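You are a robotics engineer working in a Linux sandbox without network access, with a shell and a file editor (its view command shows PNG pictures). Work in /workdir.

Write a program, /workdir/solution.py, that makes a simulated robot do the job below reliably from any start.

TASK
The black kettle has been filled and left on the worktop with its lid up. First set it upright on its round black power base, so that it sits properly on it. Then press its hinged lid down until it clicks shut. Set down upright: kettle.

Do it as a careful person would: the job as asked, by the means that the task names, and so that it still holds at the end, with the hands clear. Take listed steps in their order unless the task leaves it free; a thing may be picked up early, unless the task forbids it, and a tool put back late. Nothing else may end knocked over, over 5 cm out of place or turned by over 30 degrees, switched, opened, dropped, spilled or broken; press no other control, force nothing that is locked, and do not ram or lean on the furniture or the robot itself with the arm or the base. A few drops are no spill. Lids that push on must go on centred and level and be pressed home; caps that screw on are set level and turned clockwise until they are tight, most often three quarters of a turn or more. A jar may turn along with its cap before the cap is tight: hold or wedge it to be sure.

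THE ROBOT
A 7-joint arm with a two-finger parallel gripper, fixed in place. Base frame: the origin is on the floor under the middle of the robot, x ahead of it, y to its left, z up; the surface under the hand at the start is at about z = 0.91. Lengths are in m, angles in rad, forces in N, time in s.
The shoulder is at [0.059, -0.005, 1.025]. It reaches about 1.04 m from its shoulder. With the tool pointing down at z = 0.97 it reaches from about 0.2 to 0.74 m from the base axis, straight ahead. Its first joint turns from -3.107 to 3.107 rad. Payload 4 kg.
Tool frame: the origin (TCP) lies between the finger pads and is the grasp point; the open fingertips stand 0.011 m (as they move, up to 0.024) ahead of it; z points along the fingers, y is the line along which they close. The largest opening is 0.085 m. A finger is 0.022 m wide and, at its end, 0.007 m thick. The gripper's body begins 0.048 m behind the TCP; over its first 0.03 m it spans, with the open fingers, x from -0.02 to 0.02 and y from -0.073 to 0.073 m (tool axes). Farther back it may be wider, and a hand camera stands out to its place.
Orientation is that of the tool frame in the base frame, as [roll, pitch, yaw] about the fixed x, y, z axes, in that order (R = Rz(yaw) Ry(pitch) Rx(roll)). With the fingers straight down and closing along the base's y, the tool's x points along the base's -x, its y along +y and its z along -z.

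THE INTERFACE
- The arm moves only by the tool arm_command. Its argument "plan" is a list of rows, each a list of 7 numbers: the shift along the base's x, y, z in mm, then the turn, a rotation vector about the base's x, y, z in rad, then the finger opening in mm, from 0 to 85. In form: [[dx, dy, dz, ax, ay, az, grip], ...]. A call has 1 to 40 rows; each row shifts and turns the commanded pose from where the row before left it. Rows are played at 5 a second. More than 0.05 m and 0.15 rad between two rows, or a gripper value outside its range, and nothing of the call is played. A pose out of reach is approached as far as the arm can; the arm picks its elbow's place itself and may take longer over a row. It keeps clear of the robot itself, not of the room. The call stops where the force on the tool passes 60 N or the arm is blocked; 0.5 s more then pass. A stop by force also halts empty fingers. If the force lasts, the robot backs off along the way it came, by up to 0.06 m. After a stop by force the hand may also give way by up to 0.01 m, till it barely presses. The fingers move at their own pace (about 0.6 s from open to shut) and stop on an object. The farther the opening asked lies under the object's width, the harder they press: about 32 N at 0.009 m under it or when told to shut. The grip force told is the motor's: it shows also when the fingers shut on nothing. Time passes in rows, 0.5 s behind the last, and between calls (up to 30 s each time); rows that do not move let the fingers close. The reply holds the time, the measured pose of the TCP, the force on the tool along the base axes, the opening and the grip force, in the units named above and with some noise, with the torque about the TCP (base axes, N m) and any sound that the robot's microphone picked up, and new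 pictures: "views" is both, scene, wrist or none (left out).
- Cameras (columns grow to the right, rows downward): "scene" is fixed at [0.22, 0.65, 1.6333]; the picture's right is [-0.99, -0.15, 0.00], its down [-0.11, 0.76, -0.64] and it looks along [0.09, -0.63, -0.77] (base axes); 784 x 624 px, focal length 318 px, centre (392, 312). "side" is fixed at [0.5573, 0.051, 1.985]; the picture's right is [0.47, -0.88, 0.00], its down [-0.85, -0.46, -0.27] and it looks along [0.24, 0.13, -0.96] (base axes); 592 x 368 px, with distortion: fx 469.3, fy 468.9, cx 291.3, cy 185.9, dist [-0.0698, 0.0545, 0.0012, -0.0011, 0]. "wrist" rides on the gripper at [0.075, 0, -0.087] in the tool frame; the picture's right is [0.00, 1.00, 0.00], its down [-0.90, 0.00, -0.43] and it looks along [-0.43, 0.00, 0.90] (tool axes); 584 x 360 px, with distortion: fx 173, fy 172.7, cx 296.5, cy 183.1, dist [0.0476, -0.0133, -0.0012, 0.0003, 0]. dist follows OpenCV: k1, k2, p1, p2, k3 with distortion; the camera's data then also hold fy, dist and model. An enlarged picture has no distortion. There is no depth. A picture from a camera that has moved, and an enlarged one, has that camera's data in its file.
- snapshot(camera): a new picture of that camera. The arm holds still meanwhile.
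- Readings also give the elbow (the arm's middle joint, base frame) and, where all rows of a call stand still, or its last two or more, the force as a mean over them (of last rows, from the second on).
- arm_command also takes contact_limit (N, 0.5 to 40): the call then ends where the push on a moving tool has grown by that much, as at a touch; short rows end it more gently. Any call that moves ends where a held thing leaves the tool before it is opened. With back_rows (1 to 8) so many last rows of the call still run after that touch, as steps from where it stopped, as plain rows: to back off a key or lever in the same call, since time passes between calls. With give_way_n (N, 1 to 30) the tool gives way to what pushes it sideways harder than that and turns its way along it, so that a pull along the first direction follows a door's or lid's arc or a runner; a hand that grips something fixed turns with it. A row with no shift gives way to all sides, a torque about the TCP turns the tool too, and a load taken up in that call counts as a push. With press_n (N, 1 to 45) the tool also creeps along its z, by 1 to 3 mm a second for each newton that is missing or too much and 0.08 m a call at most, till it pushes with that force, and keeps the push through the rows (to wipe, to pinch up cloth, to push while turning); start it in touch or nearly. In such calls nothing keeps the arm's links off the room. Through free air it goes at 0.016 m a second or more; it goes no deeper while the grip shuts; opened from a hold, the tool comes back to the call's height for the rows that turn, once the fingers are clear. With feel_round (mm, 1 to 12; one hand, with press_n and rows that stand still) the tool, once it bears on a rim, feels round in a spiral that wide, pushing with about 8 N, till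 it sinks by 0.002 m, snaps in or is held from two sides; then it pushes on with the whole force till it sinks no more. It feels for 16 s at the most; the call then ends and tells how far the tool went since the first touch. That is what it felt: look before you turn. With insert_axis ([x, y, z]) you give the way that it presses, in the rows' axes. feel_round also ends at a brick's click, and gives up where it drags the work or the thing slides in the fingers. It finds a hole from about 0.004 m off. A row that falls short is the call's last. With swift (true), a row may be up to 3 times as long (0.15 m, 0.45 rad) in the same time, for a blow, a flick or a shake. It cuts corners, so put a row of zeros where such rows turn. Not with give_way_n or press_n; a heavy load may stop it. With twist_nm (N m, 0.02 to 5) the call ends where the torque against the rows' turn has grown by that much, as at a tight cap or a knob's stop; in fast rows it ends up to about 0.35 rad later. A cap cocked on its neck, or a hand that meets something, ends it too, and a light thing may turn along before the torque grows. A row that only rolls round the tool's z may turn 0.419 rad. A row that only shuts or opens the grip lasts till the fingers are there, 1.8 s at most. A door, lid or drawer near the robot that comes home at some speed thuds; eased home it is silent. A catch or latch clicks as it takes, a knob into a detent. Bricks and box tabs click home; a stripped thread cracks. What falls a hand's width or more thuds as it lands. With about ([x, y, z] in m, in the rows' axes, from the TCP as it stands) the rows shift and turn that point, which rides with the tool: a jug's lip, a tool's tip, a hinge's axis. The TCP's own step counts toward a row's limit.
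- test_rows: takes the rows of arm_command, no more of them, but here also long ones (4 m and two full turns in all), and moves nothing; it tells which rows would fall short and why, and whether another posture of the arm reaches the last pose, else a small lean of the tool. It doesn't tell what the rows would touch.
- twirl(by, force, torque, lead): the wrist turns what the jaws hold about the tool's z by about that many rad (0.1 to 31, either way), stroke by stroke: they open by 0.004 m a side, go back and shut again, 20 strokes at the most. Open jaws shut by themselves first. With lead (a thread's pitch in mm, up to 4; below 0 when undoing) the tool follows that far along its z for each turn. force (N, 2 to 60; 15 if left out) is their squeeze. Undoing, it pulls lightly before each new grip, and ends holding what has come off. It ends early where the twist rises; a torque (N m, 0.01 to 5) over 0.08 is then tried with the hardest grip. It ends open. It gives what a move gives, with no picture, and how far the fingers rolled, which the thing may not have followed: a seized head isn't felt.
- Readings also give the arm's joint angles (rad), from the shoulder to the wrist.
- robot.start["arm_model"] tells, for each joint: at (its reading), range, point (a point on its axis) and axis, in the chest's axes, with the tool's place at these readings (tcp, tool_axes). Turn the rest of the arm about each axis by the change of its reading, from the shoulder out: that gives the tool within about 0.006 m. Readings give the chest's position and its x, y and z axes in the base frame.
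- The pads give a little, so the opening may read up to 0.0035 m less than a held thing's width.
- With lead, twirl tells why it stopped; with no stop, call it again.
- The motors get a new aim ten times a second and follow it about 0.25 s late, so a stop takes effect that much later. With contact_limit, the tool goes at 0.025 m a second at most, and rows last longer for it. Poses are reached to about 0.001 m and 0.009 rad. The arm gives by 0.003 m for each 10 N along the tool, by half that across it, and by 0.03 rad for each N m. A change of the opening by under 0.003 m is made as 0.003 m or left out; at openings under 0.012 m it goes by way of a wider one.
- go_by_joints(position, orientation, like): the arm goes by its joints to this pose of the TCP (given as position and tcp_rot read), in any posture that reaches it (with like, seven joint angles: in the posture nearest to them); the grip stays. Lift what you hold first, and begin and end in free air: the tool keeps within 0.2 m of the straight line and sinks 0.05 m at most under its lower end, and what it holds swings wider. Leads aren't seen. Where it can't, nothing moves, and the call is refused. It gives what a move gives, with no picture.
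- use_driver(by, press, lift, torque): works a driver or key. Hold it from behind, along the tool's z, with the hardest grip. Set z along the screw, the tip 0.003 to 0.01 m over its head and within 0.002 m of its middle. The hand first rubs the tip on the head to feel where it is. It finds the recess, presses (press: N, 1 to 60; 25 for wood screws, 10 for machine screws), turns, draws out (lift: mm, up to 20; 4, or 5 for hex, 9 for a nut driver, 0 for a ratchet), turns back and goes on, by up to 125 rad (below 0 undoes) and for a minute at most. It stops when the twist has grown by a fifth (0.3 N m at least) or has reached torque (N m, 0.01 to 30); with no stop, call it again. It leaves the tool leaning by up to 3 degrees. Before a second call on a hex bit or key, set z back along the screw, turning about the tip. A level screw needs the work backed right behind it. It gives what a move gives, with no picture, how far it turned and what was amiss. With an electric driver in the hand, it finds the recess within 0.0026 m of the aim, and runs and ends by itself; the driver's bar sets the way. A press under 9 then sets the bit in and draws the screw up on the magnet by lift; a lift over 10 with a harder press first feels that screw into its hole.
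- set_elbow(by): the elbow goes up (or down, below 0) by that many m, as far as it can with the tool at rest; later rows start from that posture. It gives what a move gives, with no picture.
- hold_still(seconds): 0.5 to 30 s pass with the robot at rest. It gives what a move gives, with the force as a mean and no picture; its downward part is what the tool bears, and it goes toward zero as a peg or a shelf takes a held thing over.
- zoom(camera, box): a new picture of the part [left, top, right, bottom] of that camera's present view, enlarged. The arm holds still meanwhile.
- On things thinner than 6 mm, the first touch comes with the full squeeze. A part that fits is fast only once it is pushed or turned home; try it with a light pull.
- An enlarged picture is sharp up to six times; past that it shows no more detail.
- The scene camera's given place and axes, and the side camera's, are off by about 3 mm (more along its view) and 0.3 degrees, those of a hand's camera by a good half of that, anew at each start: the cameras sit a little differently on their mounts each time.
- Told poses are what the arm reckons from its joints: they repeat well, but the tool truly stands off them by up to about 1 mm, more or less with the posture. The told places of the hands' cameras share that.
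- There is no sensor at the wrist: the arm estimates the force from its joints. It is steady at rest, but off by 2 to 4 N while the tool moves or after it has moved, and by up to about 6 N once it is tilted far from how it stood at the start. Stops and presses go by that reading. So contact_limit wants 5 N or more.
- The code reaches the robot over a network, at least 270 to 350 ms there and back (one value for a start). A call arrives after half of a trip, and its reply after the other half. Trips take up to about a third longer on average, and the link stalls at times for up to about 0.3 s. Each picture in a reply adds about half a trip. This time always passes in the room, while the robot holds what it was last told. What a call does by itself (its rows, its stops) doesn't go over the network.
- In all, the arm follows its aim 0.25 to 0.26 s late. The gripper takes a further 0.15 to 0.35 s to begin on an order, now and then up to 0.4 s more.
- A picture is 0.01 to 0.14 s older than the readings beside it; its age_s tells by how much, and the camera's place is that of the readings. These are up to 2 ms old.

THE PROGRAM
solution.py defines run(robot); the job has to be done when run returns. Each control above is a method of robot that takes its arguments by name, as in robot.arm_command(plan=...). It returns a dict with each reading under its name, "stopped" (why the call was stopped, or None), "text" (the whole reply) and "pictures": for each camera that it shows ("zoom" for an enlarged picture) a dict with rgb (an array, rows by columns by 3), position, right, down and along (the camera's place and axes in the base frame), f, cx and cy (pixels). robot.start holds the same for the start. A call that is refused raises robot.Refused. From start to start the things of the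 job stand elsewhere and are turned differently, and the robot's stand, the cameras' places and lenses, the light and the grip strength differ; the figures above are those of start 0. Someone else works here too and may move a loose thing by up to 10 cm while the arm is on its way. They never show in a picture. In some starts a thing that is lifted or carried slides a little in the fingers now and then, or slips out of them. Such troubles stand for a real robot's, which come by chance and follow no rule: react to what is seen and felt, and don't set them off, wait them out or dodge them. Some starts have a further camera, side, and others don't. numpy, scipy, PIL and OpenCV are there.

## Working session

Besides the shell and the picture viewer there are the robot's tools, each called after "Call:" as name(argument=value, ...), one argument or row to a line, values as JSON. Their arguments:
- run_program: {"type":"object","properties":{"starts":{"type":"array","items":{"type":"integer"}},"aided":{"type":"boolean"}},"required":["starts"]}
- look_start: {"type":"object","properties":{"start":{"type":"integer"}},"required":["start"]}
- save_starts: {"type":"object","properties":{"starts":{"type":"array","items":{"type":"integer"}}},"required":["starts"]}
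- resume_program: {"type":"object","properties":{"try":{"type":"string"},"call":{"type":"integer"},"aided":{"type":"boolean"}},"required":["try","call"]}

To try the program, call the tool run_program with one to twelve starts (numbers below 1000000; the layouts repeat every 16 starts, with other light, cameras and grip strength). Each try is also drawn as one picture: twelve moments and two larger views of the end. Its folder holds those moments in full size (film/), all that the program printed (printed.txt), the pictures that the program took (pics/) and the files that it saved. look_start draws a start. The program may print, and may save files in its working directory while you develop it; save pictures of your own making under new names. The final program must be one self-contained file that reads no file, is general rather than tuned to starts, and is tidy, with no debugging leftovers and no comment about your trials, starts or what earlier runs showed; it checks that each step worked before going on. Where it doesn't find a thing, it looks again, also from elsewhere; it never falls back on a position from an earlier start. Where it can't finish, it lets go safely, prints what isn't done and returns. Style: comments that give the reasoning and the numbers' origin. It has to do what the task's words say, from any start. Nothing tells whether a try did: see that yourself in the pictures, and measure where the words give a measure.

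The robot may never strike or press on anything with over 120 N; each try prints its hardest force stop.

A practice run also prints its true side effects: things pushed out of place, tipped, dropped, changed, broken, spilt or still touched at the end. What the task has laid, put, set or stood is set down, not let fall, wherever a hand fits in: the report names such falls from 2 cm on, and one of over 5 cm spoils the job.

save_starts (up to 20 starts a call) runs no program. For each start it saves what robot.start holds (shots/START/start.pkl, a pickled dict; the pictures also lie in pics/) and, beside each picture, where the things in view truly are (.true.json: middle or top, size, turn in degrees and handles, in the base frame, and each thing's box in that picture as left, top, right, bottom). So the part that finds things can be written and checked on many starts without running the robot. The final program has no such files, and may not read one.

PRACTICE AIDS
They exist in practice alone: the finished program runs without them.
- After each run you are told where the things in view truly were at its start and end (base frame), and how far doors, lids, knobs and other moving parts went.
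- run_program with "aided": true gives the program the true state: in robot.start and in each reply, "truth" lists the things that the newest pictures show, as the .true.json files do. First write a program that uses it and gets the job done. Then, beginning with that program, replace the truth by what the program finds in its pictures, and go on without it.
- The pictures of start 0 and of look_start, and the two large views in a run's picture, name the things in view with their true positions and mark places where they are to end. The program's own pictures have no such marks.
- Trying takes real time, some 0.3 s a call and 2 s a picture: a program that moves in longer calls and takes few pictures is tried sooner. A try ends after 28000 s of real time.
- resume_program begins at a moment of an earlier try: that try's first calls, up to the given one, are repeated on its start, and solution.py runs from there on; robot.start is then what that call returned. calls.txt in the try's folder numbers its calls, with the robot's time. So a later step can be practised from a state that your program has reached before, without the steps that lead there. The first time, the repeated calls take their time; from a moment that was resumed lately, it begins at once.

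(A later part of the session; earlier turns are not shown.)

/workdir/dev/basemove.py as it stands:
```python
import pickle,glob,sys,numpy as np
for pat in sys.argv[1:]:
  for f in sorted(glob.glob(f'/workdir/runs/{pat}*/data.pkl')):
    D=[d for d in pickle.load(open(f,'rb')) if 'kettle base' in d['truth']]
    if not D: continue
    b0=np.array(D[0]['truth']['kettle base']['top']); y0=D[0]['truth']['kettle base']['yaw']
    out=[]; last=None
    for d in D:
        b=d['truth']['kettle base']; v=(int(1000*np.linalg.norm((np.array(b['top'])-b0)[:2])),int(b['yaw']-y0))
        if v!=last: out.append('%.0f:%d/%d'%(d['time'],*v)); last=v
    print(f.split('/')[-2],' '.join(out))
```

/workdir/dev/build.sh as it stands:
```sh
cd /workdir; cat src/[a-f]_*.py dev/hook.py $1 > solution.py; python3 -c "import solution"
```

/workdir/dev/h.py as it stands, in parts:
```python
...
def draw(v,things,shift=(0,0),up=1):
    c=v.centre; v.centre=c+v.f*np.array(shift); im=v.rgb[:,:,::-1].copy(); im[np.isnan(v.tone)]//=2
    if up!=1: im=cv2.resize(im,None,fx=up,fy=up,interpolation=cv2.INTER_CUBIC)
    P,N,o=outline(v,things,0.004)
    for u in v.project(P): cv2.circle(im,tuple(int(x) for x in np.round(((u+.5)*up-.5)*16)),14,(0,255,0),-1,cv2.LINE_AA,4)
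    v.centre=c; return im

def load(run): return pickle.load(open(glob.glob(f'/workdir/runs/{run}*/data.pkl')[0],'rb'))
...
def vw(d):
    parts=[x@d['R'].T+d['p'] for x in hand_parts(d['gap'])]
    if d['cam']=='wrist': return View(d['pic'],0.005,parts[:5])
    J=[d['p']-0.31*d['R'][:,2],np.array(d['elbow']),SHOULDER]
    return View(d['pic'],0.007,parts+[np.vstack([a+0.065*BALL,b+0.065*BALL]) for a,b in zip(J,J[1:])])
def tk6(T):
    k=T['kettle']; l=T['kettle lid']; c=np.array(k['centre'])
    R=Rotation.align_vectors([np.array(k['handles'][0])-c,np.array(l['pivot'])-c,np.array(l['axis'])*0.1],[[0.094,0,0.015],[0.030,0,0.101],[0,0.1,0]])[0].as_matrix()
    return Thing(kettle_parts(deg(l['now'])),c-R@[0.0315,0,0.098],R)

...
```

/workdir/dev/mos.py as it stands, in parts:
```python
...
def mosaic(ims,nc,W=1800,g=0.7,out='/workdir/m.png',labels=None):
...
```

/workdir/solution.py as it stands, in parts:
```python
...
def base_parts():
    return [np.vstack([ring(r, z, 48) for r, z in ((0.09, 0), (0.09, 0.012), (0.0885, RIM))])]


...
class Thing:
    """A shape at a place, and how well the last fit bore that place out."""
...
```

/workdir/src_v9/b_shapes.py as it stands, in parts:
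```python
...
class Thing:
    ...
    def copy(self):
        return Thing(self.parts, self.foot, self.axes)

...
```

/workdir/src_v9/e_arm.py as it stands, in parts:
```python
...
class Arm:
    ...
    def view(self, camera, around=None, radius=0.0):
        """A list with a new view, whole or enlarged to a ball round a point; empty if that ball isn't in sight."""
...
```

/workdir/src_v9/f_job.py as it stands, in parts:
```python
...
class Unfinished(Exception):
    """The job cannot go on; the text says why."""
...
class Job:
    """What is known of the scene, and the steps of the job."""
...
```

```bash
cd /workdir && cp final_v3.py solution.py; grep -v swing runs/060_start317/log.txt | cut -c1-200 | sed -e 's/ lid82//' -e 's/  */ /g'; python3 dev/basemove.py 060
```

```text
 13.3 survey K [710 87 910] y159 ln[-0. 0.] s0.34 B s0.34 k-b[-180 309 0] | eK[ 1 -1 0] ey1.9 eB[3 0] T k-b[-178 309 0] ln[0. 0.2] by52 | F[0 2 0] g85.2/0
 18.0 find 0.48 0.27 0.43
 18.0 kettle K [708 86 910] y158 ln[ 0. -0.] s0.48 B s0.34 k-b[-181 308 0] | eK[-1 -2 0] ey0.7 eB[3 0] T k-b[-178 309 0] ln[0. 0.2] by52 | F[0 1 2] g85.2/0
 22.8 base K [708 86 910] y158 ln[ 0. -0.] s0.48 B s0.68 k-b[-178 307 0] | eK[-1 -2 0] ey0.7 eB[-1 0] T k-b[-178 309 0] ln[0. 0.2] by52 | F[1 2 1] g85.2/0
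 22.8 route [-123.0, 169.0, 116.0] [-35.0, 48.0, 116.0] [5.0, 23.0, 116.0] 1.0 0.0
 43.5 ready K [709 88 910] y158 ln[ 0. -0.] s0.53 B s0.68 k-b[-178 308 0] | eK[ 0 -1 0] ey0.6 eB[-1 0] T k-b[-178 309 0] ln[0. 0.2] by52 | F[0 1 1] g47.2/0 q[-1.2 1. -1.3 1.8 
 57.8 hold K [711 90 951] y159 ln[ 0.8 -0.3] s0.47 B s0.44 k-b[-178 309 41] | eK[-3 1 -2] ey1.6 eB[2 3] T k-b[-173 310 43] ln[2.6 1.3] by52 n101 | F[ 2 2 -13] g44.9/23 q[-1. 1.
 61.8 hold K [736 40 945] y146 ln[ 1.1 -0.2] s0.42 B s0.48 k-b[-153 257 35] | eK[ 5 7 -6] ey5.1 eB[2 4] T k-b[-156 255 41] ln[1.6 1. ] by52 n101 | F[ 2 2 -14] g44.5/23 q[-1. 0.
 66.2 hold K [748 -15 949] y126 ln[-0.3 0.3] s0.53 B s0.51 k-b[-142 202 39] | eK[ 6 5 -4] ey4.4 eB[3 3] T k-b[-145 201 43] ln[0. 1.] by52 n101 | F[ 1 1 -15] g44.5/23 q[-0.9 0.7 
 69.6 hold K [762 -51 949] y115 ln[-0.1 1. ] s0.49 B s0.51 k-b[-128 167 39] | eK[ 5 4 -2] ey3.0 eB[3 3] T k-b[-130 166 41] ln[0.8 0.7] by52 n101 | F[ -1 1 -13] g44.5/23 q[-0.8 0.
 72.6 hold K [777 -64 937] y117 ln[-0.4 0.3] s0.48 B s0.48 k-b[-113 154 27] | eK[ 5 4 -3] ey3.3 eB[3 4] T k-b[-115 153 29] ln[ 0.7 -0.1] by52 n101 | F[ 1 1 -13] g44.5/24 q[-0.7 
 76.2 hold K [780 -83 938] y112 ln[0.1 0.6] s0.51 B s0.48 k-b[-109 135 28] | eK[ 5 3 -1] ey1.9 eB[2 3] T k-b[-111 136 29] ln[ 0.8 -0.6] by52 n96 | F[ -1 3 -13] g44.5/22 q[-0.7 0.7
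 78.9 hold K [798 -95 937] y116 ln[-0.3 -0.3] s0.45 B s0.48 k-b[-91 122 27] | eK[ 5 4 -2] ey2.7 eB[2 3] T k-b[-95 121 30] ln[ 1. -1.7] by52 n84 | F[ 1 2 -14] g44.5/23 q[-0.8 0.7 -0.
 81.7 hold K [ 810 -108 935] y116 ln[-0.5 0.1] s0.44 B s0.43 k-b[-79 109 25] | eK[ 9 7 -4] ey4.0 eB[2 3] T k-b[-86 106 29] ln[ 1.2 -1.8] by52 n78 | F[ 0 2 -12] g44.5/23 q[-0.8 0.7 
 84.5 hold K [ 819 -126 938] y115 ln[ 0.1 -0. ] s0.45 B s0.44 k-b[-70 92 28] | eK[ 5 5 -3] ey2.3 eB[2 3] T k-b[-73 90 31] ln[ 1.6 -1.5] by52 n73 | F[ 1 2 -13] g44.5/22 q[-0.8 0.7 
 87.3 hold K [ 830 -140 937] y115 ln[ 0.1 -0.1] s0.49 B s0.44 k-b[-59 78 27] | eK[ 5 5 -3] ey2.6 eB[2 4] T k-b[-61 76 30] ln[ 2.1 -1.2] by52 n68 | F[ 1 2 -12] g44.5/22 q[-0.8 0.8 
 90.9 hold K [ 840 -156 937] y114 ln[ 0.1 -0. ] s0.45 B s0.43 k-b[-49 61 27] | eK[ 3 3 -2] ey1.5 eB[3 4] T k-b[-50 62 29] ln[ 1.4 -1.1] by52 n64 | F[ -1 3 -14] g44.5/23 q[-0.8 0.8 
 93.9 hold K [ 854 -171 938] y116 ln[ 0.3 -0.1] s0.41 B s0.41 k-b[-36 47 28] | eK[ 4 3 -2] ey1.6 eB[3 4] T k-b[-37 47 30] ln[ 1.4 -1.6] by52 n61 | F[ 3 4 -12] g44.5/23 q[-0.8 0.9 
 96.7 hold K [ 863 -180 937] y114 ln[ 0.1 -0.3] s0.42 B s0.37 k-b[-27 37 27] | eK[ 5 4 -2] ey1.5 eB[3 4] T k-b[-29 38 29] ln[ 1.1 -2.4] by52 n60 | F[ 0 3 -13] g44.5/22 q[-0.8 0.9 
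 99.5 hold K [ 872 -191 938] y112 ln[-0.1 -0.2] s0.43 B s0.39 k-b[-20 28 28] | eK[3 1 1] ey-0.2 eB[4 4] T k-b[-19 30 28] ln[ 0.8 -3.5] by54 n60 | F[ -1 4 -12] g44.5/23 q[-0.8 1. -1
102.3 hold K [ 894 -198 939] y115 ln[ 0.9 -0.1] s0.40 B s0.23 k-b[ 2 21 29] | eK[5 0 1] ey0.1 eB[-9 15] T k-b[-13 36 28] ln[ 1.1 -3.7] by62 n57 | F[ 0 4 -12] g44.5/23 q[-0.8 1. -1. 
106.1 hold K [ 903 -198 933] y113 ln[0.5 0.2] s0.46 B s0.25 k-b[11 20 23] | eK[10 4 -4] ey3.3 eB[-10 14] T k-b[-9 30 27] ln[ 1. -2.9] by62 n63 | F[ 0 2 -12] g43.9/23 q[-0.7 1. -0.9
110.2 hold K [ 896 -207 941] y104 ln[-0.7 -0.3] s0.44 B s0.24 k-b[ 3 12 31] | eK[-9 -3 4] ey-3.2 eB[-10 14] T k-b[ 2 29 28] ln[-0.4 0.6] by62 n63 | F[ 0 3 -13] g43.9/22 q[-0.6 0.9 -
113.2 hold K [ 894 -214 937] y97 ln[-0.2 0.2] s0.44 B s0.25 k-b[ 2 5 27] | eK[-8 -2 4] ey-2.7 eB[-10 14] T k-b[-1 21 23] ln[0.1 0.5] by62 n65 | F[ 0 2 -12] g43.9/22 q[-0.5 0.8 -0.6
116.3 hold K [ 894 -219 936] y92 ln[0.2 0.1] s0.48 B s0.23 k-b[ 1 0 26] | eK[-5 0 2] ey-1.6 eB[-10 14] T k-b[-4 15 23] ln[0.6 0.1] by62 n65 | F[ 2 3 -12] g43.9/22 q[-0.4 0.8 -0.4 
 STOP stopped in row 9: the force on the tool changed by as much as was asked; the commanded pos
119.4 down K [ 896 -219 937] y92 ln[1. 1.] s0.48 B s0.23 k-b[ 3 0 27] | eK[-3 0 2] ey-0.6 eB[-10 14] T k-b[-4 14 25] ln[1.5 0.8] by62 | F[ 3 2 -7] g43.9/22
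134.3 find 0.45 0.57 0.39
134.3 kettle K [ 896 -212 928] y94 ln[-3.2 -1. ] s0.45 B s0.23 k-b[ 4 7 18] | eK[ 1 4 -2] ey0.8 eB[-11 12] T k-b[-8 14 20] ln[-2.4 -1.5] by64 | F[2 2 0] g46.8/0
143.1 base K [ 896 -213 927] y93 ln[-3.1 -1.4] s0.47 B s0.43 k-b[-11 17 17] | eK[ 1 4 -3] ey0.1 eB[3 1] T k-b[-8 14 20] ln[-2.4 -1.5] by64 | F[0 4 0] g46.8/0
143.1 route [-128.0, 160.0, 125.0] [-21.0, 56.0, 125.0] [5.0, 23.0, 125.0] 1.0 0.0
167.8 ready K [ 893 -214 928] y92 ln[-2.9 -1.6] s0.51 B s0.43 k-b[-15 16 18] | eK[-3 3 -1] ey-0.4 eB[3 1] T k-b[-8 14 20] ln[-2.4 -1.5] by64 | F[3 2 1] g46.8/0 q[-0.7 0.8 -0.9 1.6 1.7
181.5 hold K [ 891 -215 933] y92 ln[-2.9 -2.6] s0.45 B s0.40 k-b[-15 14 23] | eK[-9 0 2] ey-2.4 eB[2 2] T k-b[-5 17 21] ln[-2.4 -1.7] by64 n61 | F[ -1 4 -12] g43.9/21 q[-0.6 1. -1.
184.3 hold K [ 890 -215 935] y92 ln[ 0.4 -0.6] s0.42 B s0.41 k-b[-15 14 25] | eK[-5 0 0] ey-1.4 eB[1 2] T k-b[-9 16 25] ln[ 0.8 -0.6] by64 n60 | F[ 0 2 -14] g43.9/21 q[-0.6 1. -1.
188.8 hold K [ 857 -173 975] y101 ln[1.4 1.5] s0.38 B s0.47 k-b[-48 56 65] | eK[ 2 1 -2] ey0.6 eB[1 2] T k-b[-49 57 67] ln[ 1.6 -0. ] by64 n68 | F[ 0 1 -15] g43.9/21 q[-0.8 0.9 -1
194.8 hold K [ 828 -123 949] y115 ln[-0.9 0.1] s0.44 B s0.48 k-b[-76 106 39] | eK[ 1 1 -3] ey1.4 eB[0 1] T k-b[-77 107 42] ln[ 0.1 -0.3] by64 n78 | F[ 1 1 -11] g43.9/21 q[-0.9 1. 
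198.3 hold K [801 -97 948] y119 ln[0. 0.1] s0.49 B s0.50 k-b[-103 132 38] | eK[ 2 1 -3] ey1.6 eB[0 2] T k-b[-104 133 41] ln[ 0.7 -0.4] by64 n91 | F[ 1 1 -13] g43.9/22 q[-1. 1. 
202.0 hold K [789 -64 942] y132 ln[ 1. -0.5] s0.46 B s0.47 k-b[-116 165 32] | eK[12 7 -9] ey7.0 eB[1 2] T k-b[-127 160 41] ln[ 0.8 -0.7] by64 n101 | F[ 1 0 -14] g43.9/21 q[-1. 
 STOP stopped in row 26: the force on the tool changed by as much as was asked; the commanded po
208.5 down K [790 -63 903] y132 ln[ 2. -0.1] s0.46 B s0.47 k-b[-115 166 -7] | eK[12 7 -9] ey7.0 eB[1 2] T k-b[-126 162 2] ln[1.8 0. ] by64 | F[ 2 2 -9] g43.9/22
228.5 find 0.41 0.31 0.41
228.5 kettle K [776 -67 910] y124 ln[0. 0.] s0.41 B s0.47 k-b[-129 162 0] | eK[1 1 0] ey2.0 eB[1 2] T k-b[-129 164 0] ln[-0.1 0.1] by64 | F[ 1 2 -1] g46.4/0
232.9 base K [776 -67 910] y124 ln[0. 0.] s0.41 B s0.63 k-b[-128 163 0] | eK[1 1 0] ey2.0 eB[0 1] T k-b[-129 164 0] ln[-0.1 0.1] by64 | F[0 3 1] g46.4/0
232.9 route [-150.0, 146.0, 120.0] [-42.0, 41.0, 120.0] [5.0, 23.0, 120.0] 1.0 0.0
256.1 ready K [777 -66 910] y125 ln[0. 0.] s0.46 B s0.63 k-b[-127 163 0] | eK[2 1 0] ey2.7 eB[0 1] T k-b[-129 164 0] ln[-0.1 0.1] by64 | F[1 3 1] g46.4/0 q[-1.2 0.9 -1.3 2. 0.3 
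270.4 hold K [782 -63 949] y128 ln[ 0.1 -0.5] s0.46 B s0.51 k-b[-124 165 39] | eK[ 4 6 -5] ey5.4 eB[3 3] T k-b[-126 162 44] ln[2.9 0.4] by64 n101 | F[ 2 0 -14] g43.6/21 q[-1. 0.
273.9 hold K [751 -86 951] y119 ln[1.2 0.7] s0.50 B s0.51 k-b[-156 142 41] | eK[ 4 4 -1] ey4.3 eB[3 3] T k-b[-157 141 42] ln[2.5 0.6] by64 n101 | F[ 0 0 -14] g43.6/21 q[-1. 0.7 
276.9 hold K [767 -98 937] y119 ln[0.3 0.6] s0.52 B s0.49 k-b[-139 131 27] | eK[ 3 3 -1] ey3.4 eB[3 2] T k-b[-139 130 28] ln[1.4 0.5] by64 n101 | F[ 2 1 -12] g43.6/21 q[-1. 0.8 
279.6 hold K [ 781 -109 935] y120 ln[-0.5 0.5] s0.50 B s0.47 k-b[-126 119 26] | eK[ 4 5 -2] ey3.9 eB[3 2] T k-b[-127 117 28] ln[1.4 0.2] by64 n88 | F[ 1 0 -14] g43.6/21 q[-1. 
282.4 hold K [ 795 -124 936] y120 ln[0.2 0.4] s0.44 B s0.46 k-b[-112 105 26] | eK[ 4 4 -3] ey3.6 eB[3 2] T k-b[-113 103 29] ln[1.6 0.1] by64 n79 | F[ 1 0 -14] g43.6/21 q[-0.9 0.
285.2 hold K [ 810 -134 934] y121 ln[-0.7 0.2] s0.41 B s0.46 k-b[-96 96 24] | eK[ 7 7 -6] ey5.0 eB[2 2] T k-b[-101 90 30] ln[ 1.5 -0.5] by64 n73 | F[ 1 2 -12] g43.6/21 q[-0.9 0
288.8 hold K [ 822 -148 939] y120 ln[-0.1 0.1] s0.40 B s0.46 k-b[-85 80 29] | eK[ 5 5 -4] ey4.5 eB[3 3] T k-b[-87 78 33] ln[ 1.8 -0.1] by64 n68 | F[ 1 1 -12] g43.6/21 q[-0.9 0.9 
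291.6 hold K [ 836 -162 937] y120 ln[ 0.3 -0.3] s0.39 B s0.43 k-b[-71 66 27] | eK[ 5 5 -4] ey4.6 eB[2 3] T k-b[-73 64 31] ln[ 2.1 -0.2] by64 n63 | F[ -1 1 -12] g43.6/22 q[-0.9 0.9 
294.5 hold K [ 853 -172 934] y122 ln[-0.1 -0. ] s0.37 B s0.45 k-b[-54 56 24] | eK[ 9 9 -7] ey6.8 eB[3 3] T k-b[-61 50 31] ln[ 2. -0.5] by64 n60 | F[ -3 2 -14] g43.6/21 q[-0.9 1. 
297.3 hold K [ 860 -188 939] y119 ln[-0.1 -0.1] s0.39 B s0.46 k-b[-47 40 29] | eK[ 7 6 -5] ey5.1 eB[3 3] T k-b[-51 37 34] ln[ 1.8 -0.7] by64 n57 | F[ 0 4 -12] g43.6/21 q[-0.9 1. 
300.2 hold K [ 873 -196 935] y117 ln[-0.2 -0.3] s0.40 B s0.39 k-b[-34 33 25] | eK[10 8 -7] ey5.9 eB[3 3] T k-b[-41 28 32] ln[ 2. -1.6] by64 n57 | F[ 1 1 -12] g43.6/21 q[-0.9 1. 
303.0 hold K [ 886 -203 938] y116 ln[-0. -0.4] s0.40 B s0.40 k-b[-23 27 28] | eK[12 7 -5] ey6.3 eB[2 3] T k-b[-33 23 33] ln[ 1.7 -3. ] by65 n60 | F[ -1 2 -12] g43.6/21 q[-0.8 1.1 
305.8 hold K [ 905 -209 937] y117 ln[ 0.2 -0.3] s0.37 B s0.43 k-b[-4 21 27] | eK[17 8 -6] ey6.7 eB[2 3] T k-b[-18 15 34] ln[ 2. -5.2] by65 n50 | F[ -2 4 -15] g43.6/21 q[-0.8 1.2 -1.
308.7 hold K [ 907 -219 941] y109 ln[2. 0.5] s0.37 B s0.47 k-b[-4 11 31] | eK[14 4 -5] ey5.4 eB[3 3] T k-b[-15 10 36] ln[ 3.1 -3.9] by65 n57 | F[ 0 6 -10] g43.6/21 q[-0.8 1.1 -1.2 
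311.9 hold K [ 887 -227 946] y93 ln[-0. 0.1] s0.44 B s0.43 k-b[-22 5 36] | eK[-8 0 6] ey-5.0 eB[3 3] T k-b[-10 8 30] ln[ 0.9 -4.1] by71 n61 | F[ 0 4 -11] g43.6/22 q[-0.7 1.1 
314.7 hold K [ 908 -232 938] y96 ln[ 0.1 -0.1] s0.49 B s0.42 k-b[ 0 1 28] | eK[-2 0 4] ey-2.6 eB[4 4] T k-b[ 5 4 24] ln[ 1.5 -4.6] by77 n57 | F[-7 7 -9] g43.6/22 q[-0.7 1.1 -1.1 1. 
 STOP stopped in row 9: the force on the tool changed by as much as was asked; the commanded pos
317.8 down K [ 908 -234 936] y95 ln[1.8 1.3] s0.49 B s0.42 k-b[-1 -2 26] | eK[-1 0 3] ey-2.6 eB[3 3] T k-b[ 4 1 22] ln[ 3.1 -3.6] by79 | F[-3 6 -7] g43.6/22
335.6 find 0.45 0.5 0.4
335.6 kettle K [ 909 -231 926] y98 ln[-0.7 0.5] s0.45 B s0.42 k-b[ 1 1 16] | eK[-1 3 0] ey0.2 eB[3 2] T k-b[ 4 0 16] ln[ 0.1 -0. ] by79 | F[1 4 1] g46.4/0
344.4 base K [ 912 -231 924] y98 ln[-0.7 0.4] s0.49 B s0.50 k-b[ 3 2 14] | eK[ 2 4 -2] ey0.3 eB[3 1] T k-b[ 4 0 16] ln[ 0.1 -0. ] by79 | F[0 3 1] g46.4/0
364.7 ready K [ 911 -230 925] y98 ln[-0.7 0.4] s0.54 B s0.50 k-b[ 2 3 15] | eK[ 1 4 -1] ey0.5 eB[3 1] T k-b[ 4 0 16] ln[ 0.1 -0. ] by79 | F[0 2 1] g0.0/29 q[-0.5 0.4 -0. 1.5 -1.4 0.
372.7 pushed K [ 911 -230 925] y98 ln[-0.7 0.4] s0.54 B s0.50 k-b[ 2 3 15] | eK[ 1 2 -1] ey-0.4 eB[3 1] T k-b[ 4 2 16] ln[0.1 0.1] by79 lid34 | F[1 6 2] g0.0/30 q[-0.5 0.7 0. 1. -1.2 0.7
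 STOP stopped in row 11: the force on the tool changed by as much as was asked; the commanded po
 heard: click 381.0
381.0 press 10.0 -0.9 [0.7, -1.5, 9.3] 1.0
394.7 find 0.38 0.08 0.49
394.7 kettle K [ 905 -231 927] y98 ln[ 0.6 -0.2] s0.49 B s0.50 k-b[-4 2 17] | eK[-5 0 1] ey-1.8 eB[3 1] T k-b[ 3 3 16] ln[-0.2 0. ] by79 lid-0 | F[-1 1 0] g0.0/30
403.5 base K [ 906 -231 926] y98 ln[0.5 0. ] s0.51 B s0.51 k-b[-2 2 16] | eK[-3 0 0] ey-1.6 eB[2 1] T k-b[ 3 3 16] ln[-0.2 0. ] by79 lid-0 | F[-1 4 -1] g0.0/30
060_start317 13:0/0 100:2/2 102:19/10 106:20/10 134:19/12 303:23/13 312:22/19 315:23/25 336:23/27
```

```bash
cd /workdir/dev && cat > u1.py <<'E'
from h import *
D=load('060_start317')
S=[d for d in D if d['cam']=='wrist' and (20<d['time']<23 or 230<d['time']<233.5)]
print([(d['time'],d['pic']['rgb'].shape) for d in S])
g=lambda im: (255*(im/255.)**0.6).astype(np.uint8)
mosaic([g(d['pic']['rgb'][:,:,::-1].copy()) for d in S],2,labels=['%s %.0f'%(d['cam'],d['time']) for d in S])
E
python3 u1.py; cat mos.py; head -50 x_pinch.py; head -60 x_cord.py
```

```text
[(22.8, (360, 584, 3)), (22.8, (359, 584, 3)), (232.9, (360, 584, 3)), (232.9, (359, 584, 3))]
import sys,cv2,numpy as np
def mosaic(ims,nc,W=1800,g=0.7,out='/workdir/m.png',labels=None):
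    w=W//nc; L=[]
    for i,im in enumerate(ims):
        im=(255*(im/255.)**g).astype(np.uint8); sc=w/im.shape[1]
        if im.shape[0]*sc>w: sc=w/im.shape[0]
        im=cv2.resize(im,None,fx=sc,fy=sc,interpolation=cv2.INTER_AREA if sc<1 else cv2.INTER_CUBIC)
        if labels: cv2.putText(im,str(labels[i]),(4,18),0,0.6,(0,255,255),2)
        L.append(im)
    while len(L)%nc: L.append(L[0][:1]*0)
    rows=[]
    for i in range(0,len(L),nc):
        H=max(x.shape[0] for x in L[i:i+nc]); rows.append(np.hstack([np.pad(x[:,:w],((0,H-x.shape[0]),(0,max(0,w-x.shape[1])),(0,0))) for x in L[i:i+nc]]))
    cv2.imwrite(out,np.vstack(rows))
if __name__=='__main__':
    nc=int(sys.argv[1]); fs=sys.argv[2:]
    mosaic([cv2.imread(f) for f in fs],nc,labels=[f.split('/')[-3][4:]+' '+f.split('/')[-1][:-4] if f.count('/')>1 else f for f in fs])

def _run(robot):
    job = Job(robot); arm = job.arm
    job.draw_in(); job.look()
    base = job.base; outward = bearing(base.foot)
    kink = base.foot + np.array([0.108, -0.026, 0.038])
    axes = aim(outward, deg(32))
    tcp = kink - 0.014 * axes[:, 2] + 0.004 * UP
    job.rise(); above = job.overhead(tcp, axes)
    arm.swing(*above) or arm.move(above)
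    arm.move((tcp - 0.06 * axes[:, 2] + 0.03 * UP, axes), grip=30)
    arm.move((tcp, axes), speed=0.05)
    def peek(tag):
        arm.views(base.foot + 0.03 * UP + 0.03 * level(outward), 0.16); job.log('peek', arm.gap * 1000, arm.reading['force'])
    peek(0)
    arm.set_grip(3); peek(1)
    for d in ((0, 0, 0.015), (0, 0, 0.015), (0, 0.02, 0), (-0.005, 0.02, 0), (-0.01, 0.02, 0), (-0.015, 0.02, -0.02)):
        arm.shift(np.array(d), speed=0.02, rest=3); peek(2)
    arm.set_grip(25)
    arm.move((arm.tcp - 0.08 * axes[:, 2] + 0.03 * UP, axes), speed=0.05)
    job.rise(); job.find_base()

def clear_cord(self):
    arm, base = self.arm, self.base
    outward = bearing(base.foot)
    side = np.sign(wrap(bearing(self.cord[0] - base.foot) - outward))
    axes = aim(outward, deg(40))
    def tip(angle, radius, height=RIM + 0.012):
        return base.foot + radius * level(outward + side * deg(angle)) + height * UP - 0.024 * axes[:, 2], axes
    first = tip(-70, 0.07)
    self.rise(); above = self.overhead(*first)
    arm.swing(*above) or arm.move(above)
    arm.move((first[0] - 0.06 * axes[:, 2] + 0.05 * UP, axes), grip=0)
    arm.move(first, speed=0.05)
    for part in ([tip(-35, 0.06), tip(0, 0.055)], [tip(35, 0.07), tip(55, 0.095)], [tip(70, 0.13)], [tip(80, 0.14, 0.013)]):
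        arm.move(*part, speed=0.04)
        arm.views(base.foot + 0.05 * UP, 0.2)[0]
        self.log('sweep', side, arm.force)
    arm.move((arm.tcp - 0.08 * axes[:, 2] + 0.03 * UP, axes), speed=0.05)
    self.rise()

def _run(robot):
    job = Job(robot)
    job.draw_in(); job.look()
    clear_cord(job)
    job.find_base(); job.log('cord', job.cord is not None)
```

View /workdir/m.png

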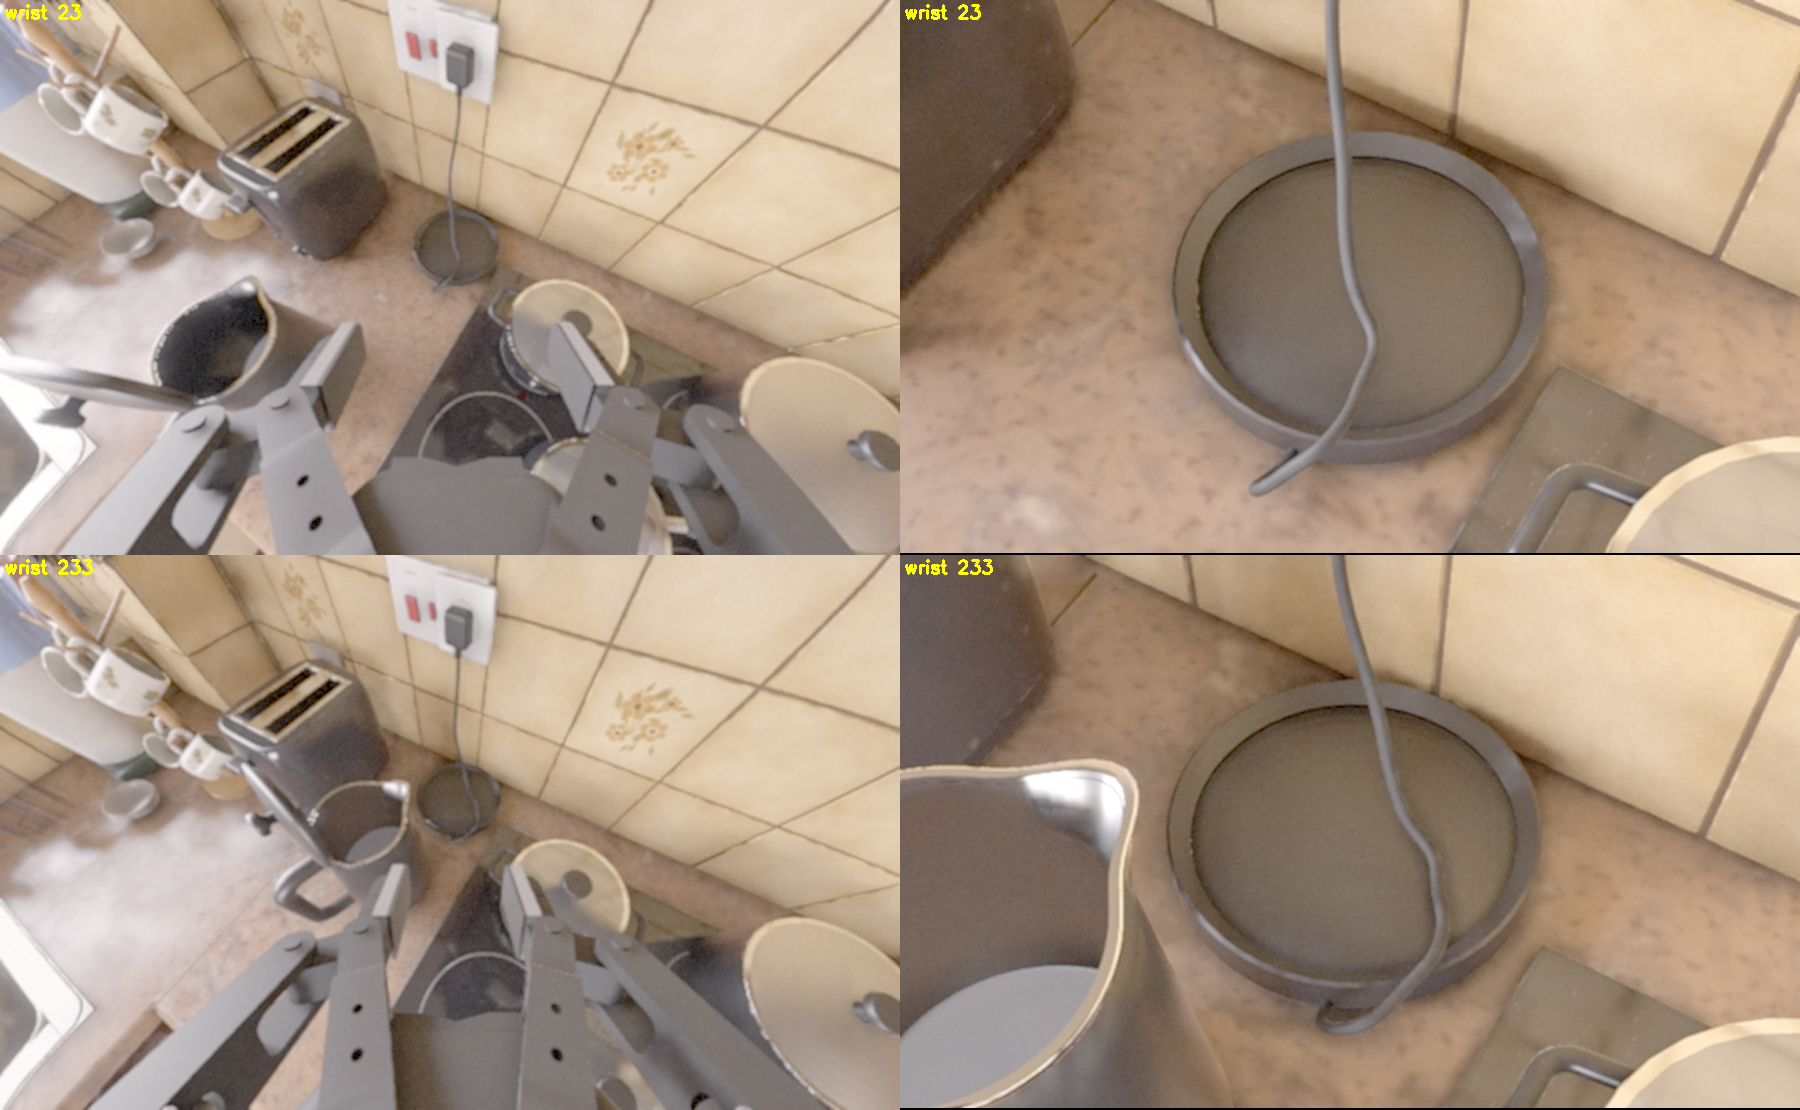

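```bash
cd /workdir && grep -l "def clear_cord" runs/*/solution.py; for r in $(grep -l "def clear_cord" runs/*/solution.py); do d=$(dirname $r); echo $d; grep -v swing $d/log.txt | cut -c1-110 | tail -7; done; cat dev/x_peek.py; grep -n "" runs/060_start317/calls.txt | sed -n 40,66p | cut -d: -f2 | tr '\n' ';'; python3 dev/basemove.py 04 057 | cut -c1-200
```

```text
runs/042_start0/solution.py
runs/042_start13/solution.py
runs/042_start2/solution.py
runs/042_start0
 23.2 base      K [804 228 910] y135 ln[-0. -0.] s0.43 B s0.81 k-b[-38 364   0] | F[-2 -3 -2] g85.1/0
 37.2 sweep     1.0 [-2.4, -2.2, -0.4]
 41.2 sweep     1.0 [-1.1, -3.5, -1.8]
 44.5 sweep     1.0 [-3.2, -1.9, -1.3]
 47.5 sweep     1.0 [-1.7, -2.9, -2.2]
 60.7 base      K [804 228 910] y135 ln[-0. -0.] s0.43 B s0.81 k-b[-38 364   0] | F[-1 -4 -3] g0.0/26
 60.7 cord      1.0
runs/042_start13
 23.0 base      K [712  87 910] y157 ln[ 0. -0.] s0.58 B s0.73 k-b[-177  308    0] | F[-1  5 -2] g85.2/0
 36.6 sweep     -1.0 [-2.7, 6.3, 0.0]
 40.8 sweep     -1.0 [-1.2, 6.4, 0.8]
 44.0 sweep     -1.0 [0.0, 7.6, 1.3]
 47.0 sweep     -1.0 [3.6, 8.3, 6.3]
 58.9 base      K [712  87 910] y157 ln[ 0. -0.] s0.58 B s0.51 k-b[-154  354    0] | F[-2  2 -1] g0.0/26
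 58.9 cord      0.0
runs/042_start2
 23.8 base      K [637 202 910] y119 ln[-0. -0.] s0.50 B s0.72 k-b[-166  317    0] | F[1 0 1] g85.3/0
 37.5 sweep     1.0 [-0.1, -2.0, 2.4]
 41.8 sweep     1.0 [-1.0, 0.3, -0.1]
 44.9 sweep     1.0 [-1.9, -0.5, 2.3]
 48.0 sweep     1.0 [5.1, -6.8, 14.9]
 63.2 base      K [637 202 910] y119 ln[-0. -0.] s0.50 B s0.70 k-b[-189  260    0] | F[-1  1  1] g0.0/23
 63.2 cord      0.0

def _run(robot):
    out = [{k: v for k, v in robot.start.items()}]
    out.append(robot.snapshot(camera='wrist')); out.append(robot.snapshot(camera='scene'))
    try: out.append(robot.snapshot(camera='side'))
    except Exception as e: print(e)
    _pk.dump(out, open('peek.pkl', 'wb'))
    for r in out:
        for t in r.get('truth') or []:
            if t['name'] in ('kettle', 'kettle base'): print(t)
40 87.3 s arm_command;41 87.6 s zoom;42 90.9 s arm_command;43 91.2 s zoom;44 93.9 s arm_command;45 94.2 s zoom;46 96.7 s arm_command;47 97.0 s zoom;48 99.5 s arm_command;49 99.8 s zoom;50 102.3 s arm_command;51 102.6 s zoom;52 106.1 s arm_command;53 106.4 s zoom;54 110.2 s arm_command;55 110.6 s zoom;56 113.2 s arm_command;57 113.5 s zoom;58 116.3 s arm_command;59 116.6 s zoom;60 119.4 s arm_command;61 122.2 s arm_command;62 125.1 s arm_command;63 128.0 s arm_command;64 131.0 s arm_command;65 134.3 s go_by_joints;66 134.6 s zoom;043_start109 13:0/0 82:2/2 97:3/3
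043_start13 13:0/0 93:1/1 99:2/2 101:3/2 104:3/3 165:4/3 170:2/6 249:3/7 253:18/17 276:19/17
044_start13 13:0/0 92:1/1 94:2/2 98:5/5 100:7/8 103:10/11 122:10/12
044_start14 13:0/0 74:26/11 79:49/8 174:57/13 178:76/24 182:90/34 185:97/38 319:98/39 342:99/39
044_start2 12:0/0 92:12/9 95:18/13 98:22/16
044_start45 12:0/0 76:2/3 80:15/12 91:17/13
045_start14 13:0/0 85:0/1 109:3/3
045_start34 13:0/0 104:0/1 108:13/9 111:20/15 113:23/17
045_start46 13:0/0 82:1/1 104:1/2
045_start61 13:0/0 118:1/1 136:2/1
045_start62 13:0/0 84:1/1 102:1/2Traceback (most recent call last):
  File "/workdir/dev/basemove.py", line 6, in <module>
    b0=np.array(D[0]['truth']['kettle base']['top']); y0=D[0]['truth']['kettle base']['yaw']
                ~~~~~~~~~~~~~~~~~~~~~~~~~~~~^^^^^^^
KeyError: 'top'
```

```bash
cd /workdir && cat > dev/x_wrist.py <<'E'

_ch = Job.check_hold
def _ch2(self):
    if self.holding: self.arm.view('wrist')
    return _ch(self)
Job.check_hold = _ch2
_pl = Job.place
def _pl2(self):
    _pl(self); raise Unfinished('dev stop')
Job.place = _pl2
E
sh dev/build.sh dev/x_wrist.py
```

```text
(no output)
```

Call:
run_program(
  starts=[317,306],
  aided=true,
)

```text
start 317: the program ran to its end; ended at 147 s after 90 calls; force stops 0; side effects: none; picture: runs/061_start317/film.png
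truly, at the start (base frame, m): kettle middle [0.68, 0.1, 1.008], turned 157.0 degrees; kettle base top [0.887, -0.221, 0.927], turned 52.0 degrees; kettle lid middle [0.659, 0.108, 1.166], turned to 81.9 degrees (shut 0.0, open 82.0); hob power key middle [0.367, -0.063, 0.916], slid to -0.0 (shut 0.0, open 0.002); hob minus key middle [0.339, -0.091, 0.916], slid to -0.0 (shut 0.0, open 0.002); hob plus key middle [0.31, -0.12, 0.916], slid to -0.0 (shut 0.0, open 0.002); hob one zone key middle [0.268, -0.162, 0.916], slid to -0.0 (shut 0.0, open 0.002); pan lid middle [0.438, -0.269, 1.021], turned -135.0 degrees; hob two zone key middle [0.24, -0.19, 0.916], slid to -0.0 (shut 0.0, open 0.002); hob three zone key middle [0.211, -0.218, 0.916], slid to -0.0 (shut 0.0, open 0.002); saucepan middle [0.422, -0.322, 0.967], turned -107.0 degrees; hob four zone key middle [0.183, -0.247, 0.916], slid to -0.0 (shut 0.0, open 0.002); kettle switch middle [0.695, 0.198, 0.932], turned to -0.0 degrees (shut 0.0, open 14.0); pan lid middle [0.643, -0.325, 1.031], turned -135.0 degrees
truly, at the end (base frame, m): kettle middle [0.872, -0.195, 1.03], turned 98.0 degrees; kettle lid middle [0.879, -0.228, 1.132], turned to 2.8 degrees (shut 0.0, open 82.0); pan lid middle [0.643, -0.325, 1.031], turned -135.0 degrees; pan lid middle [0.438, -0.269, 1.021], turned -135.0 degrees; kettle cord middle [0.859, -0.262, 1.025]; kettle plug middle [0.981, -0.254, 1.2], turned -135.0 degrees; stew pan middle [0.643, -0.325, 0.964], turned -135.0 degrees; saucepan middle [0.422, -0.322, 0.967], turned -107.0 degrees; kettle socket switch middle [1.023, -0.222, 1.2], turned to 16.0 degrees (shut 0.0, open 16.0); hob power key middle [0.367, -0.063, 0.916], slid to -0.0 (shut 0.0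, open 0.002)
truly, parts that move: kettle lid turns from 0 (shut) to 82 (open) degrees: 81.9 at the start, 2.8 to 81.9 on the way, 2.8 at the end; hob power key slides from 0 (shut) to 2 (open) mm: -0 at the start, -0 to -0 on the way, -0 at the end; hob minus key slides from 0 (shut) to 2 (open) mm: -0 at the start, -0 to -0 on the way, -0 at the end; hob plus key slides from 0 (shut) to 2 (open) mm: -0 at the start, -0 to -0 on the way, -0 at the end; hob one zone key slides from 0 (shut) to 2 (open) mm: -0 at the start, -0 to -0 on the way, -0 at the end; hob two zone key slides from 0 (shut) to 2 (open) mm: -0 at the start, -0 to -0 on the way, -0 at the end; hob three zone key slides from 0 (shut) to 2 (open) mm: -0 at the start, -0 to -0 on the way, -0 at the end; hob four zone key slides from 0 (shut) to 2 (open) mm: -0 at the start, -0 to -0 on the way, -0 at the end
Not done: setting the kettle on its base and pressing its lid shut (dev stop).

start 306: the program ran to its end; ended at 146 s after 91 calls; force stops 0; side effects: none; picture: runs/061_start306/film.png
truly, at the start (base frame, m): kettle middle [0.625, 0.229, 1.008], turned 119.0 degrees; kettle base top [0.805, -0.117, 0.927], turned 55.0 degrees; kettle lid middle [0.614, 0.248, 1.166], turned to 81.9 degrees (shut 0.0, open 82.0); hob power key middle [0.332, -0.028, 0.916], slid to -0.0 (shut 0.0, open 0.002); hob minus key middle [0.303, -0.056, 0.916], slid to -0.0 (shut 0.0, open 0.002); hob plus key middle [0.275, -0.084, 0.916], slid to -0.0 (shut 0.0, open 0.002); kettle switch middle [0.697, 0.297, 0.932], turned to -0.0 degrees (shut 0.0, open 14.0); pan lid middle [0.403, -0.233, 1.021], turned -135.0 degrees; dryer water tank middle [0.636, 0.131, 0.762], slid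 to 0.0 (shut 0.0, open 0.26); saucepan middle [0.387, -0.287, 0.967], turned -107.0 degrees; dryer dial middle [0.336, -0.008, 0.762], turned to 0.0 degrees (shut 0.0, open 300.0); kettle cord middle [0.819, -0.138, 1.03]; pan lid middle [0.608, -0.29, 1.031], turned -135.0 degrees; kettle base middle [0.805, -0.117, 0.921], turned 55.0 degrees; stew pan middle [0.608, -0.29, 0.964], turned -135.0 degrees; toaster browning dial middle [0.892, 0.119, 0.948], turned to 100.0 degrees (shut 0.0, open 250.0)
truly, at the end (base frame, m): kettle middle [0.788, -0.1, 1.024], turned 119.0 degrees; kettle base top [0.805, -0.132, 0.927], turned 67.0 degrees; kettle lid middle [0.777, -0.081, 1.182], turned to 81.9 degrees (shut 0.0, open 82.0); kettle cord middle [0.802, -0.173, 1.035]; pan lid middle [0.608, -0.29, 1.031], turned -135.0 degrees; kettle plug middle [0.945, -0.219, 1.2], turned -135.0 degrees; pan lid middle [0.403, -0.233, 1.021], turned -135.0 degrees; kettle switch middle [0.861, -0.033, 0.948], turned to 0.0 degrees (shut 0.0, open 14.0); kettle socket switch middle [0.988, -0.187, 1.2], turned to 16.0 degrees (shut 0.0, open 16.0); kettle base middle [0.805, -0.132, 0.921], turned 67.0 degrees; stew pan middle [0.608, -0.29, 0.964], turned -135.0 degrees; cooker isolator switch middle [1.012, -0.163, 1.195], turned to 16.0 degrees (shut 0.0, open 16.0); toaster lever middle [0.98, 0.073, 1.037], slid to -0.0 (shut 0.0, open 0.076)
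truly, parts that move: kettle lid turns from 0 (shut) to 82 (open) degrees: 81.9 at the start, 81.7 to 81.9 on the way, 81.9 at the end; hob power key slides from 0 (shut) to 2 (open) mm: -0 at the start, -0 to -0 on the way, -0 at the end; hob minus key slides from 0 (shut) to 2 (open) mm: -0 at the start, -0 to -0 on the way, -0 at the end; hob plus key slides from 0 (shut) to 2 (open) mm: -0 at the start, -0 to -0 on the way, -0 at the end; kettle switch turns from 0 (shut) to 14 (open) degrees: -0 at the start, -0 to -0 on the way, 0 at the end; dryer water tank slides from 0 (shut) to 260 (open) mm: 0 at the start, 0 to 0 on the way, 0 at the end; dryer dial turns from 0 (shut) to 300 (open) degrees: 0 at the start, 0 to 0 on the way, 0 at the end; toaster browning dial turns from 0 (shut) to 250 (open) degrees: 100 at the start, 100 to 100 on the way, 100 at the end
Not done: setting the kettle on its base and pressing its lid shut (dev stop).
```

```bash
cd /workdir && cp final_v3.py solution.py; for r in 061_start317; do grep -v swing runs/$r/log.txt | cut -c1-175 | sed -e 's/ lid82//' -e 's/  */ /g' | tail -19; done; cd dev; cat > u2.py <<'E'
from h import *
ims=[];L=[]
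for run in ('061_start317','061_start306'):
    D=load(run); S=[d for d in D if d['cam']=='wrist' and d['time']>55]
    for d in [S[3],S[-8],S[-2]]:
        v=vw(d); T=d['truth']
        B=Thing(base_parts(),np.r_[(T['kettle base'].get('top') or T['kettle base']['centre'])[:2],0.91],np.eye(3))
        ims.append(draw(v,[tk6(T),B],up=2)); L.append('%s %.0f'%(run,d['time']))
mosaic(ims,2,labels=L)
E
python3 u2.py
```

```text
 76.6 hold K [798 -49 938] y124 ln[0.3 0.5] s0.53 B s0.49 k-b[-91 168 28] | eK[ 5 5 -3] ey3.0 eB[2 4] T k-b[-94 167 31] ln[1.3 0.1] by52 n101 | F[ -1 1 -14] g4
 79.9 hold K [805 -67 938] y122 ln[-0.4 0.3] s0.46 B s0.48 k-b[-84 150 28] | eK[ 1 2 -2] ey1.2 eB[2 4] T k-b[-83 152 29] ln[ 0.7 -0.1] by52 n101 | F[ -1 1 -14
 83.1 hold K [820 -79 936] y126 ln[0. 0.2] s0.40 B s0.47 k-b[-69 138 26] | eK[ 2 2 -2] ey1.8 eB[3 4] T k-b[-69 140 29] ln[ 1.1 -0. ] by52 n88 | F[ 1 0 -14] g
 86.4 hold K [835 -92 935] y130 ln[ 0.9 -0.2] s0.40 B s0.46 k-b[-55 125 25] | eK[ 7 6 -5] ey5.2 eB[2 4] T k-b[-60 123 30] ln[1.3 0.2] by52 n83 | F[ 2 2 -14] g
 89.7 hold K [ 838 -113 937] y127 ln[ 0.2 -0.2] s0.42 B s0.47 k-b[-51 104 27] | eK[ 7 4 -4] ey5.4 eB[2 4] T k-b[-56 104 31] ln[0.2 1.2] by52 n77 | F[ 1 2 -12
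 93.7 hold K [ 838 -135 939] y121 ln[-0.1 0.1] s0.42 B s0.47 k-b[-52 82 29] | eK[ 0 0 -3] ey1.6 eB[2 4] T k-b[-49 86 32] ln[0.1 1.2] by52 n70 | F[ 2 5 -12
 97.1 hold K [ 856 -145 936] y128 ln[ 0.2 -0.6] s0.47 B s0.43 k-b[-33 72 26] | eK[ 3 2 -4] ey3.3 eB[3 4] T k-b[-34 73 30] ln[0.3 0.9] by52 n68 | F[ 2 3 -12
100.6 hold K [ 860 -165 937] y124 ln[0.1 0.1] s0.51 B s0.42 k-b[-30 52 27] | eK[ 0 1 -2] ey1.8 eB[3 4] T k-b[-27 56 29] ln[-0.1 1.3] by52 n63 | F[ 1 3 -14
103.9 hold K [ 867 -177 937] y123 ln[-0.1 -0.2] s0.49 B s0.41 k-b[-23 40 27] | eK[-2 -1 -1] ey0.7 eB[3 4] T k-b[-18 45 28] ln[-0.4 1.1] by52 n61 | F[ 0 5 -
107.2 hold K [ 886 -184 938] y126 ln[ 0.2 -0.5] s0.50 B s0.41 k-b[-3 32 28] | eK[-1 -2 -1] ey1.0 eB[2 4] T k-b[ 0 39 29] ln[-0.1 1.2] by52 n55 | F[ 2 3 -13] g4
110.4 hold K [ 895 -194 936] y126 ln[ 0. -0.1] s0.52 B s0.40 k-b[ 5 22 26] | eK[-2 -3 0] ey0.8 eB[2 4] T k-b[ 9 30 27] ln[-0.5 1.9] by52 n49 | F[ 1 3 -13] g4
114.0 hold K [ 897 -197 936] y122 ln[-0.1 0.3] s0.47 B s0.39 k-b[ 8 20 26] | eK[-3 0 -2] ey1.4 eB[2 4] T k-b[13 25 28] ln[0.1 2.7] by52 n55 | F[ 1 2 -14] g44.
117.9 hold K [ 898 -202 936] y117 ln[-0.1 0.3] s0.43 B s0.42 k-b[ 8 15 26] | eK[-4 -2 -2] ey1.8 eB[3 4] T k-b[15 21 28] ln[-0.4 4. ] by52 n65 | F[ -1 5 -12] g4
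122.2 hold K [ 895 -209 939] y109 ln[0.5 0.5] s0.40 B s0.42 k-b[ 5 8 29] | eK[-10 -3 -1] ey-0.2 eB[3 4] T k-b[19 14 30] ln[0.6 5.5] by52 n65 | F[ 1 2 -13] g4
125.9 hold K [ 895 -215 938] y103 ln[-0.4 0.3] s0.37 B s0.44 k-b[ 6 4 28] | eK[-13 -1 0] ey-0.5 eB[3 4] T k-b[21 9 28] ln[0.7 6.2] by54 n65 | F[ 1 4 -11] 
128.8 hold K [ 892 -218 935] y105 ln[-0.2 -0.2] s0.37 B s0.40 k-b[ 4 4 25] | eK[-13 -1 -1] ey0.1 eB[2 3] T k-b[19 9 25] ln[1.1 6.3] by56 n66 | F[ 2 5 -12] g
131.6 hold K [ 868 -226 939] y94 ln[-0.5 1.3] s0.43 B s0.19 k-b[-20 -4 29] | eK[-9 0 2] ey-2.6 eB[ 2 22] T k-b[-9 18 26] ln[0.2 2.9] by70 n61 | F[ 3 3 -14]
 STOP stopped in row 9: the force on the tool changed by as much as was asked; the commanded pos
135.3 down K [ 870 -227 938] y94 ln[0.8 1.7] s0.43 B s0.19 k-b[-18 -5 28] | eK[-5 1 1] ey-1.1 eB[ 2 22] T k-b[-12 16 26] ln[1.9 2.3] by70 | F[ 2 5 -8] g43.6
```

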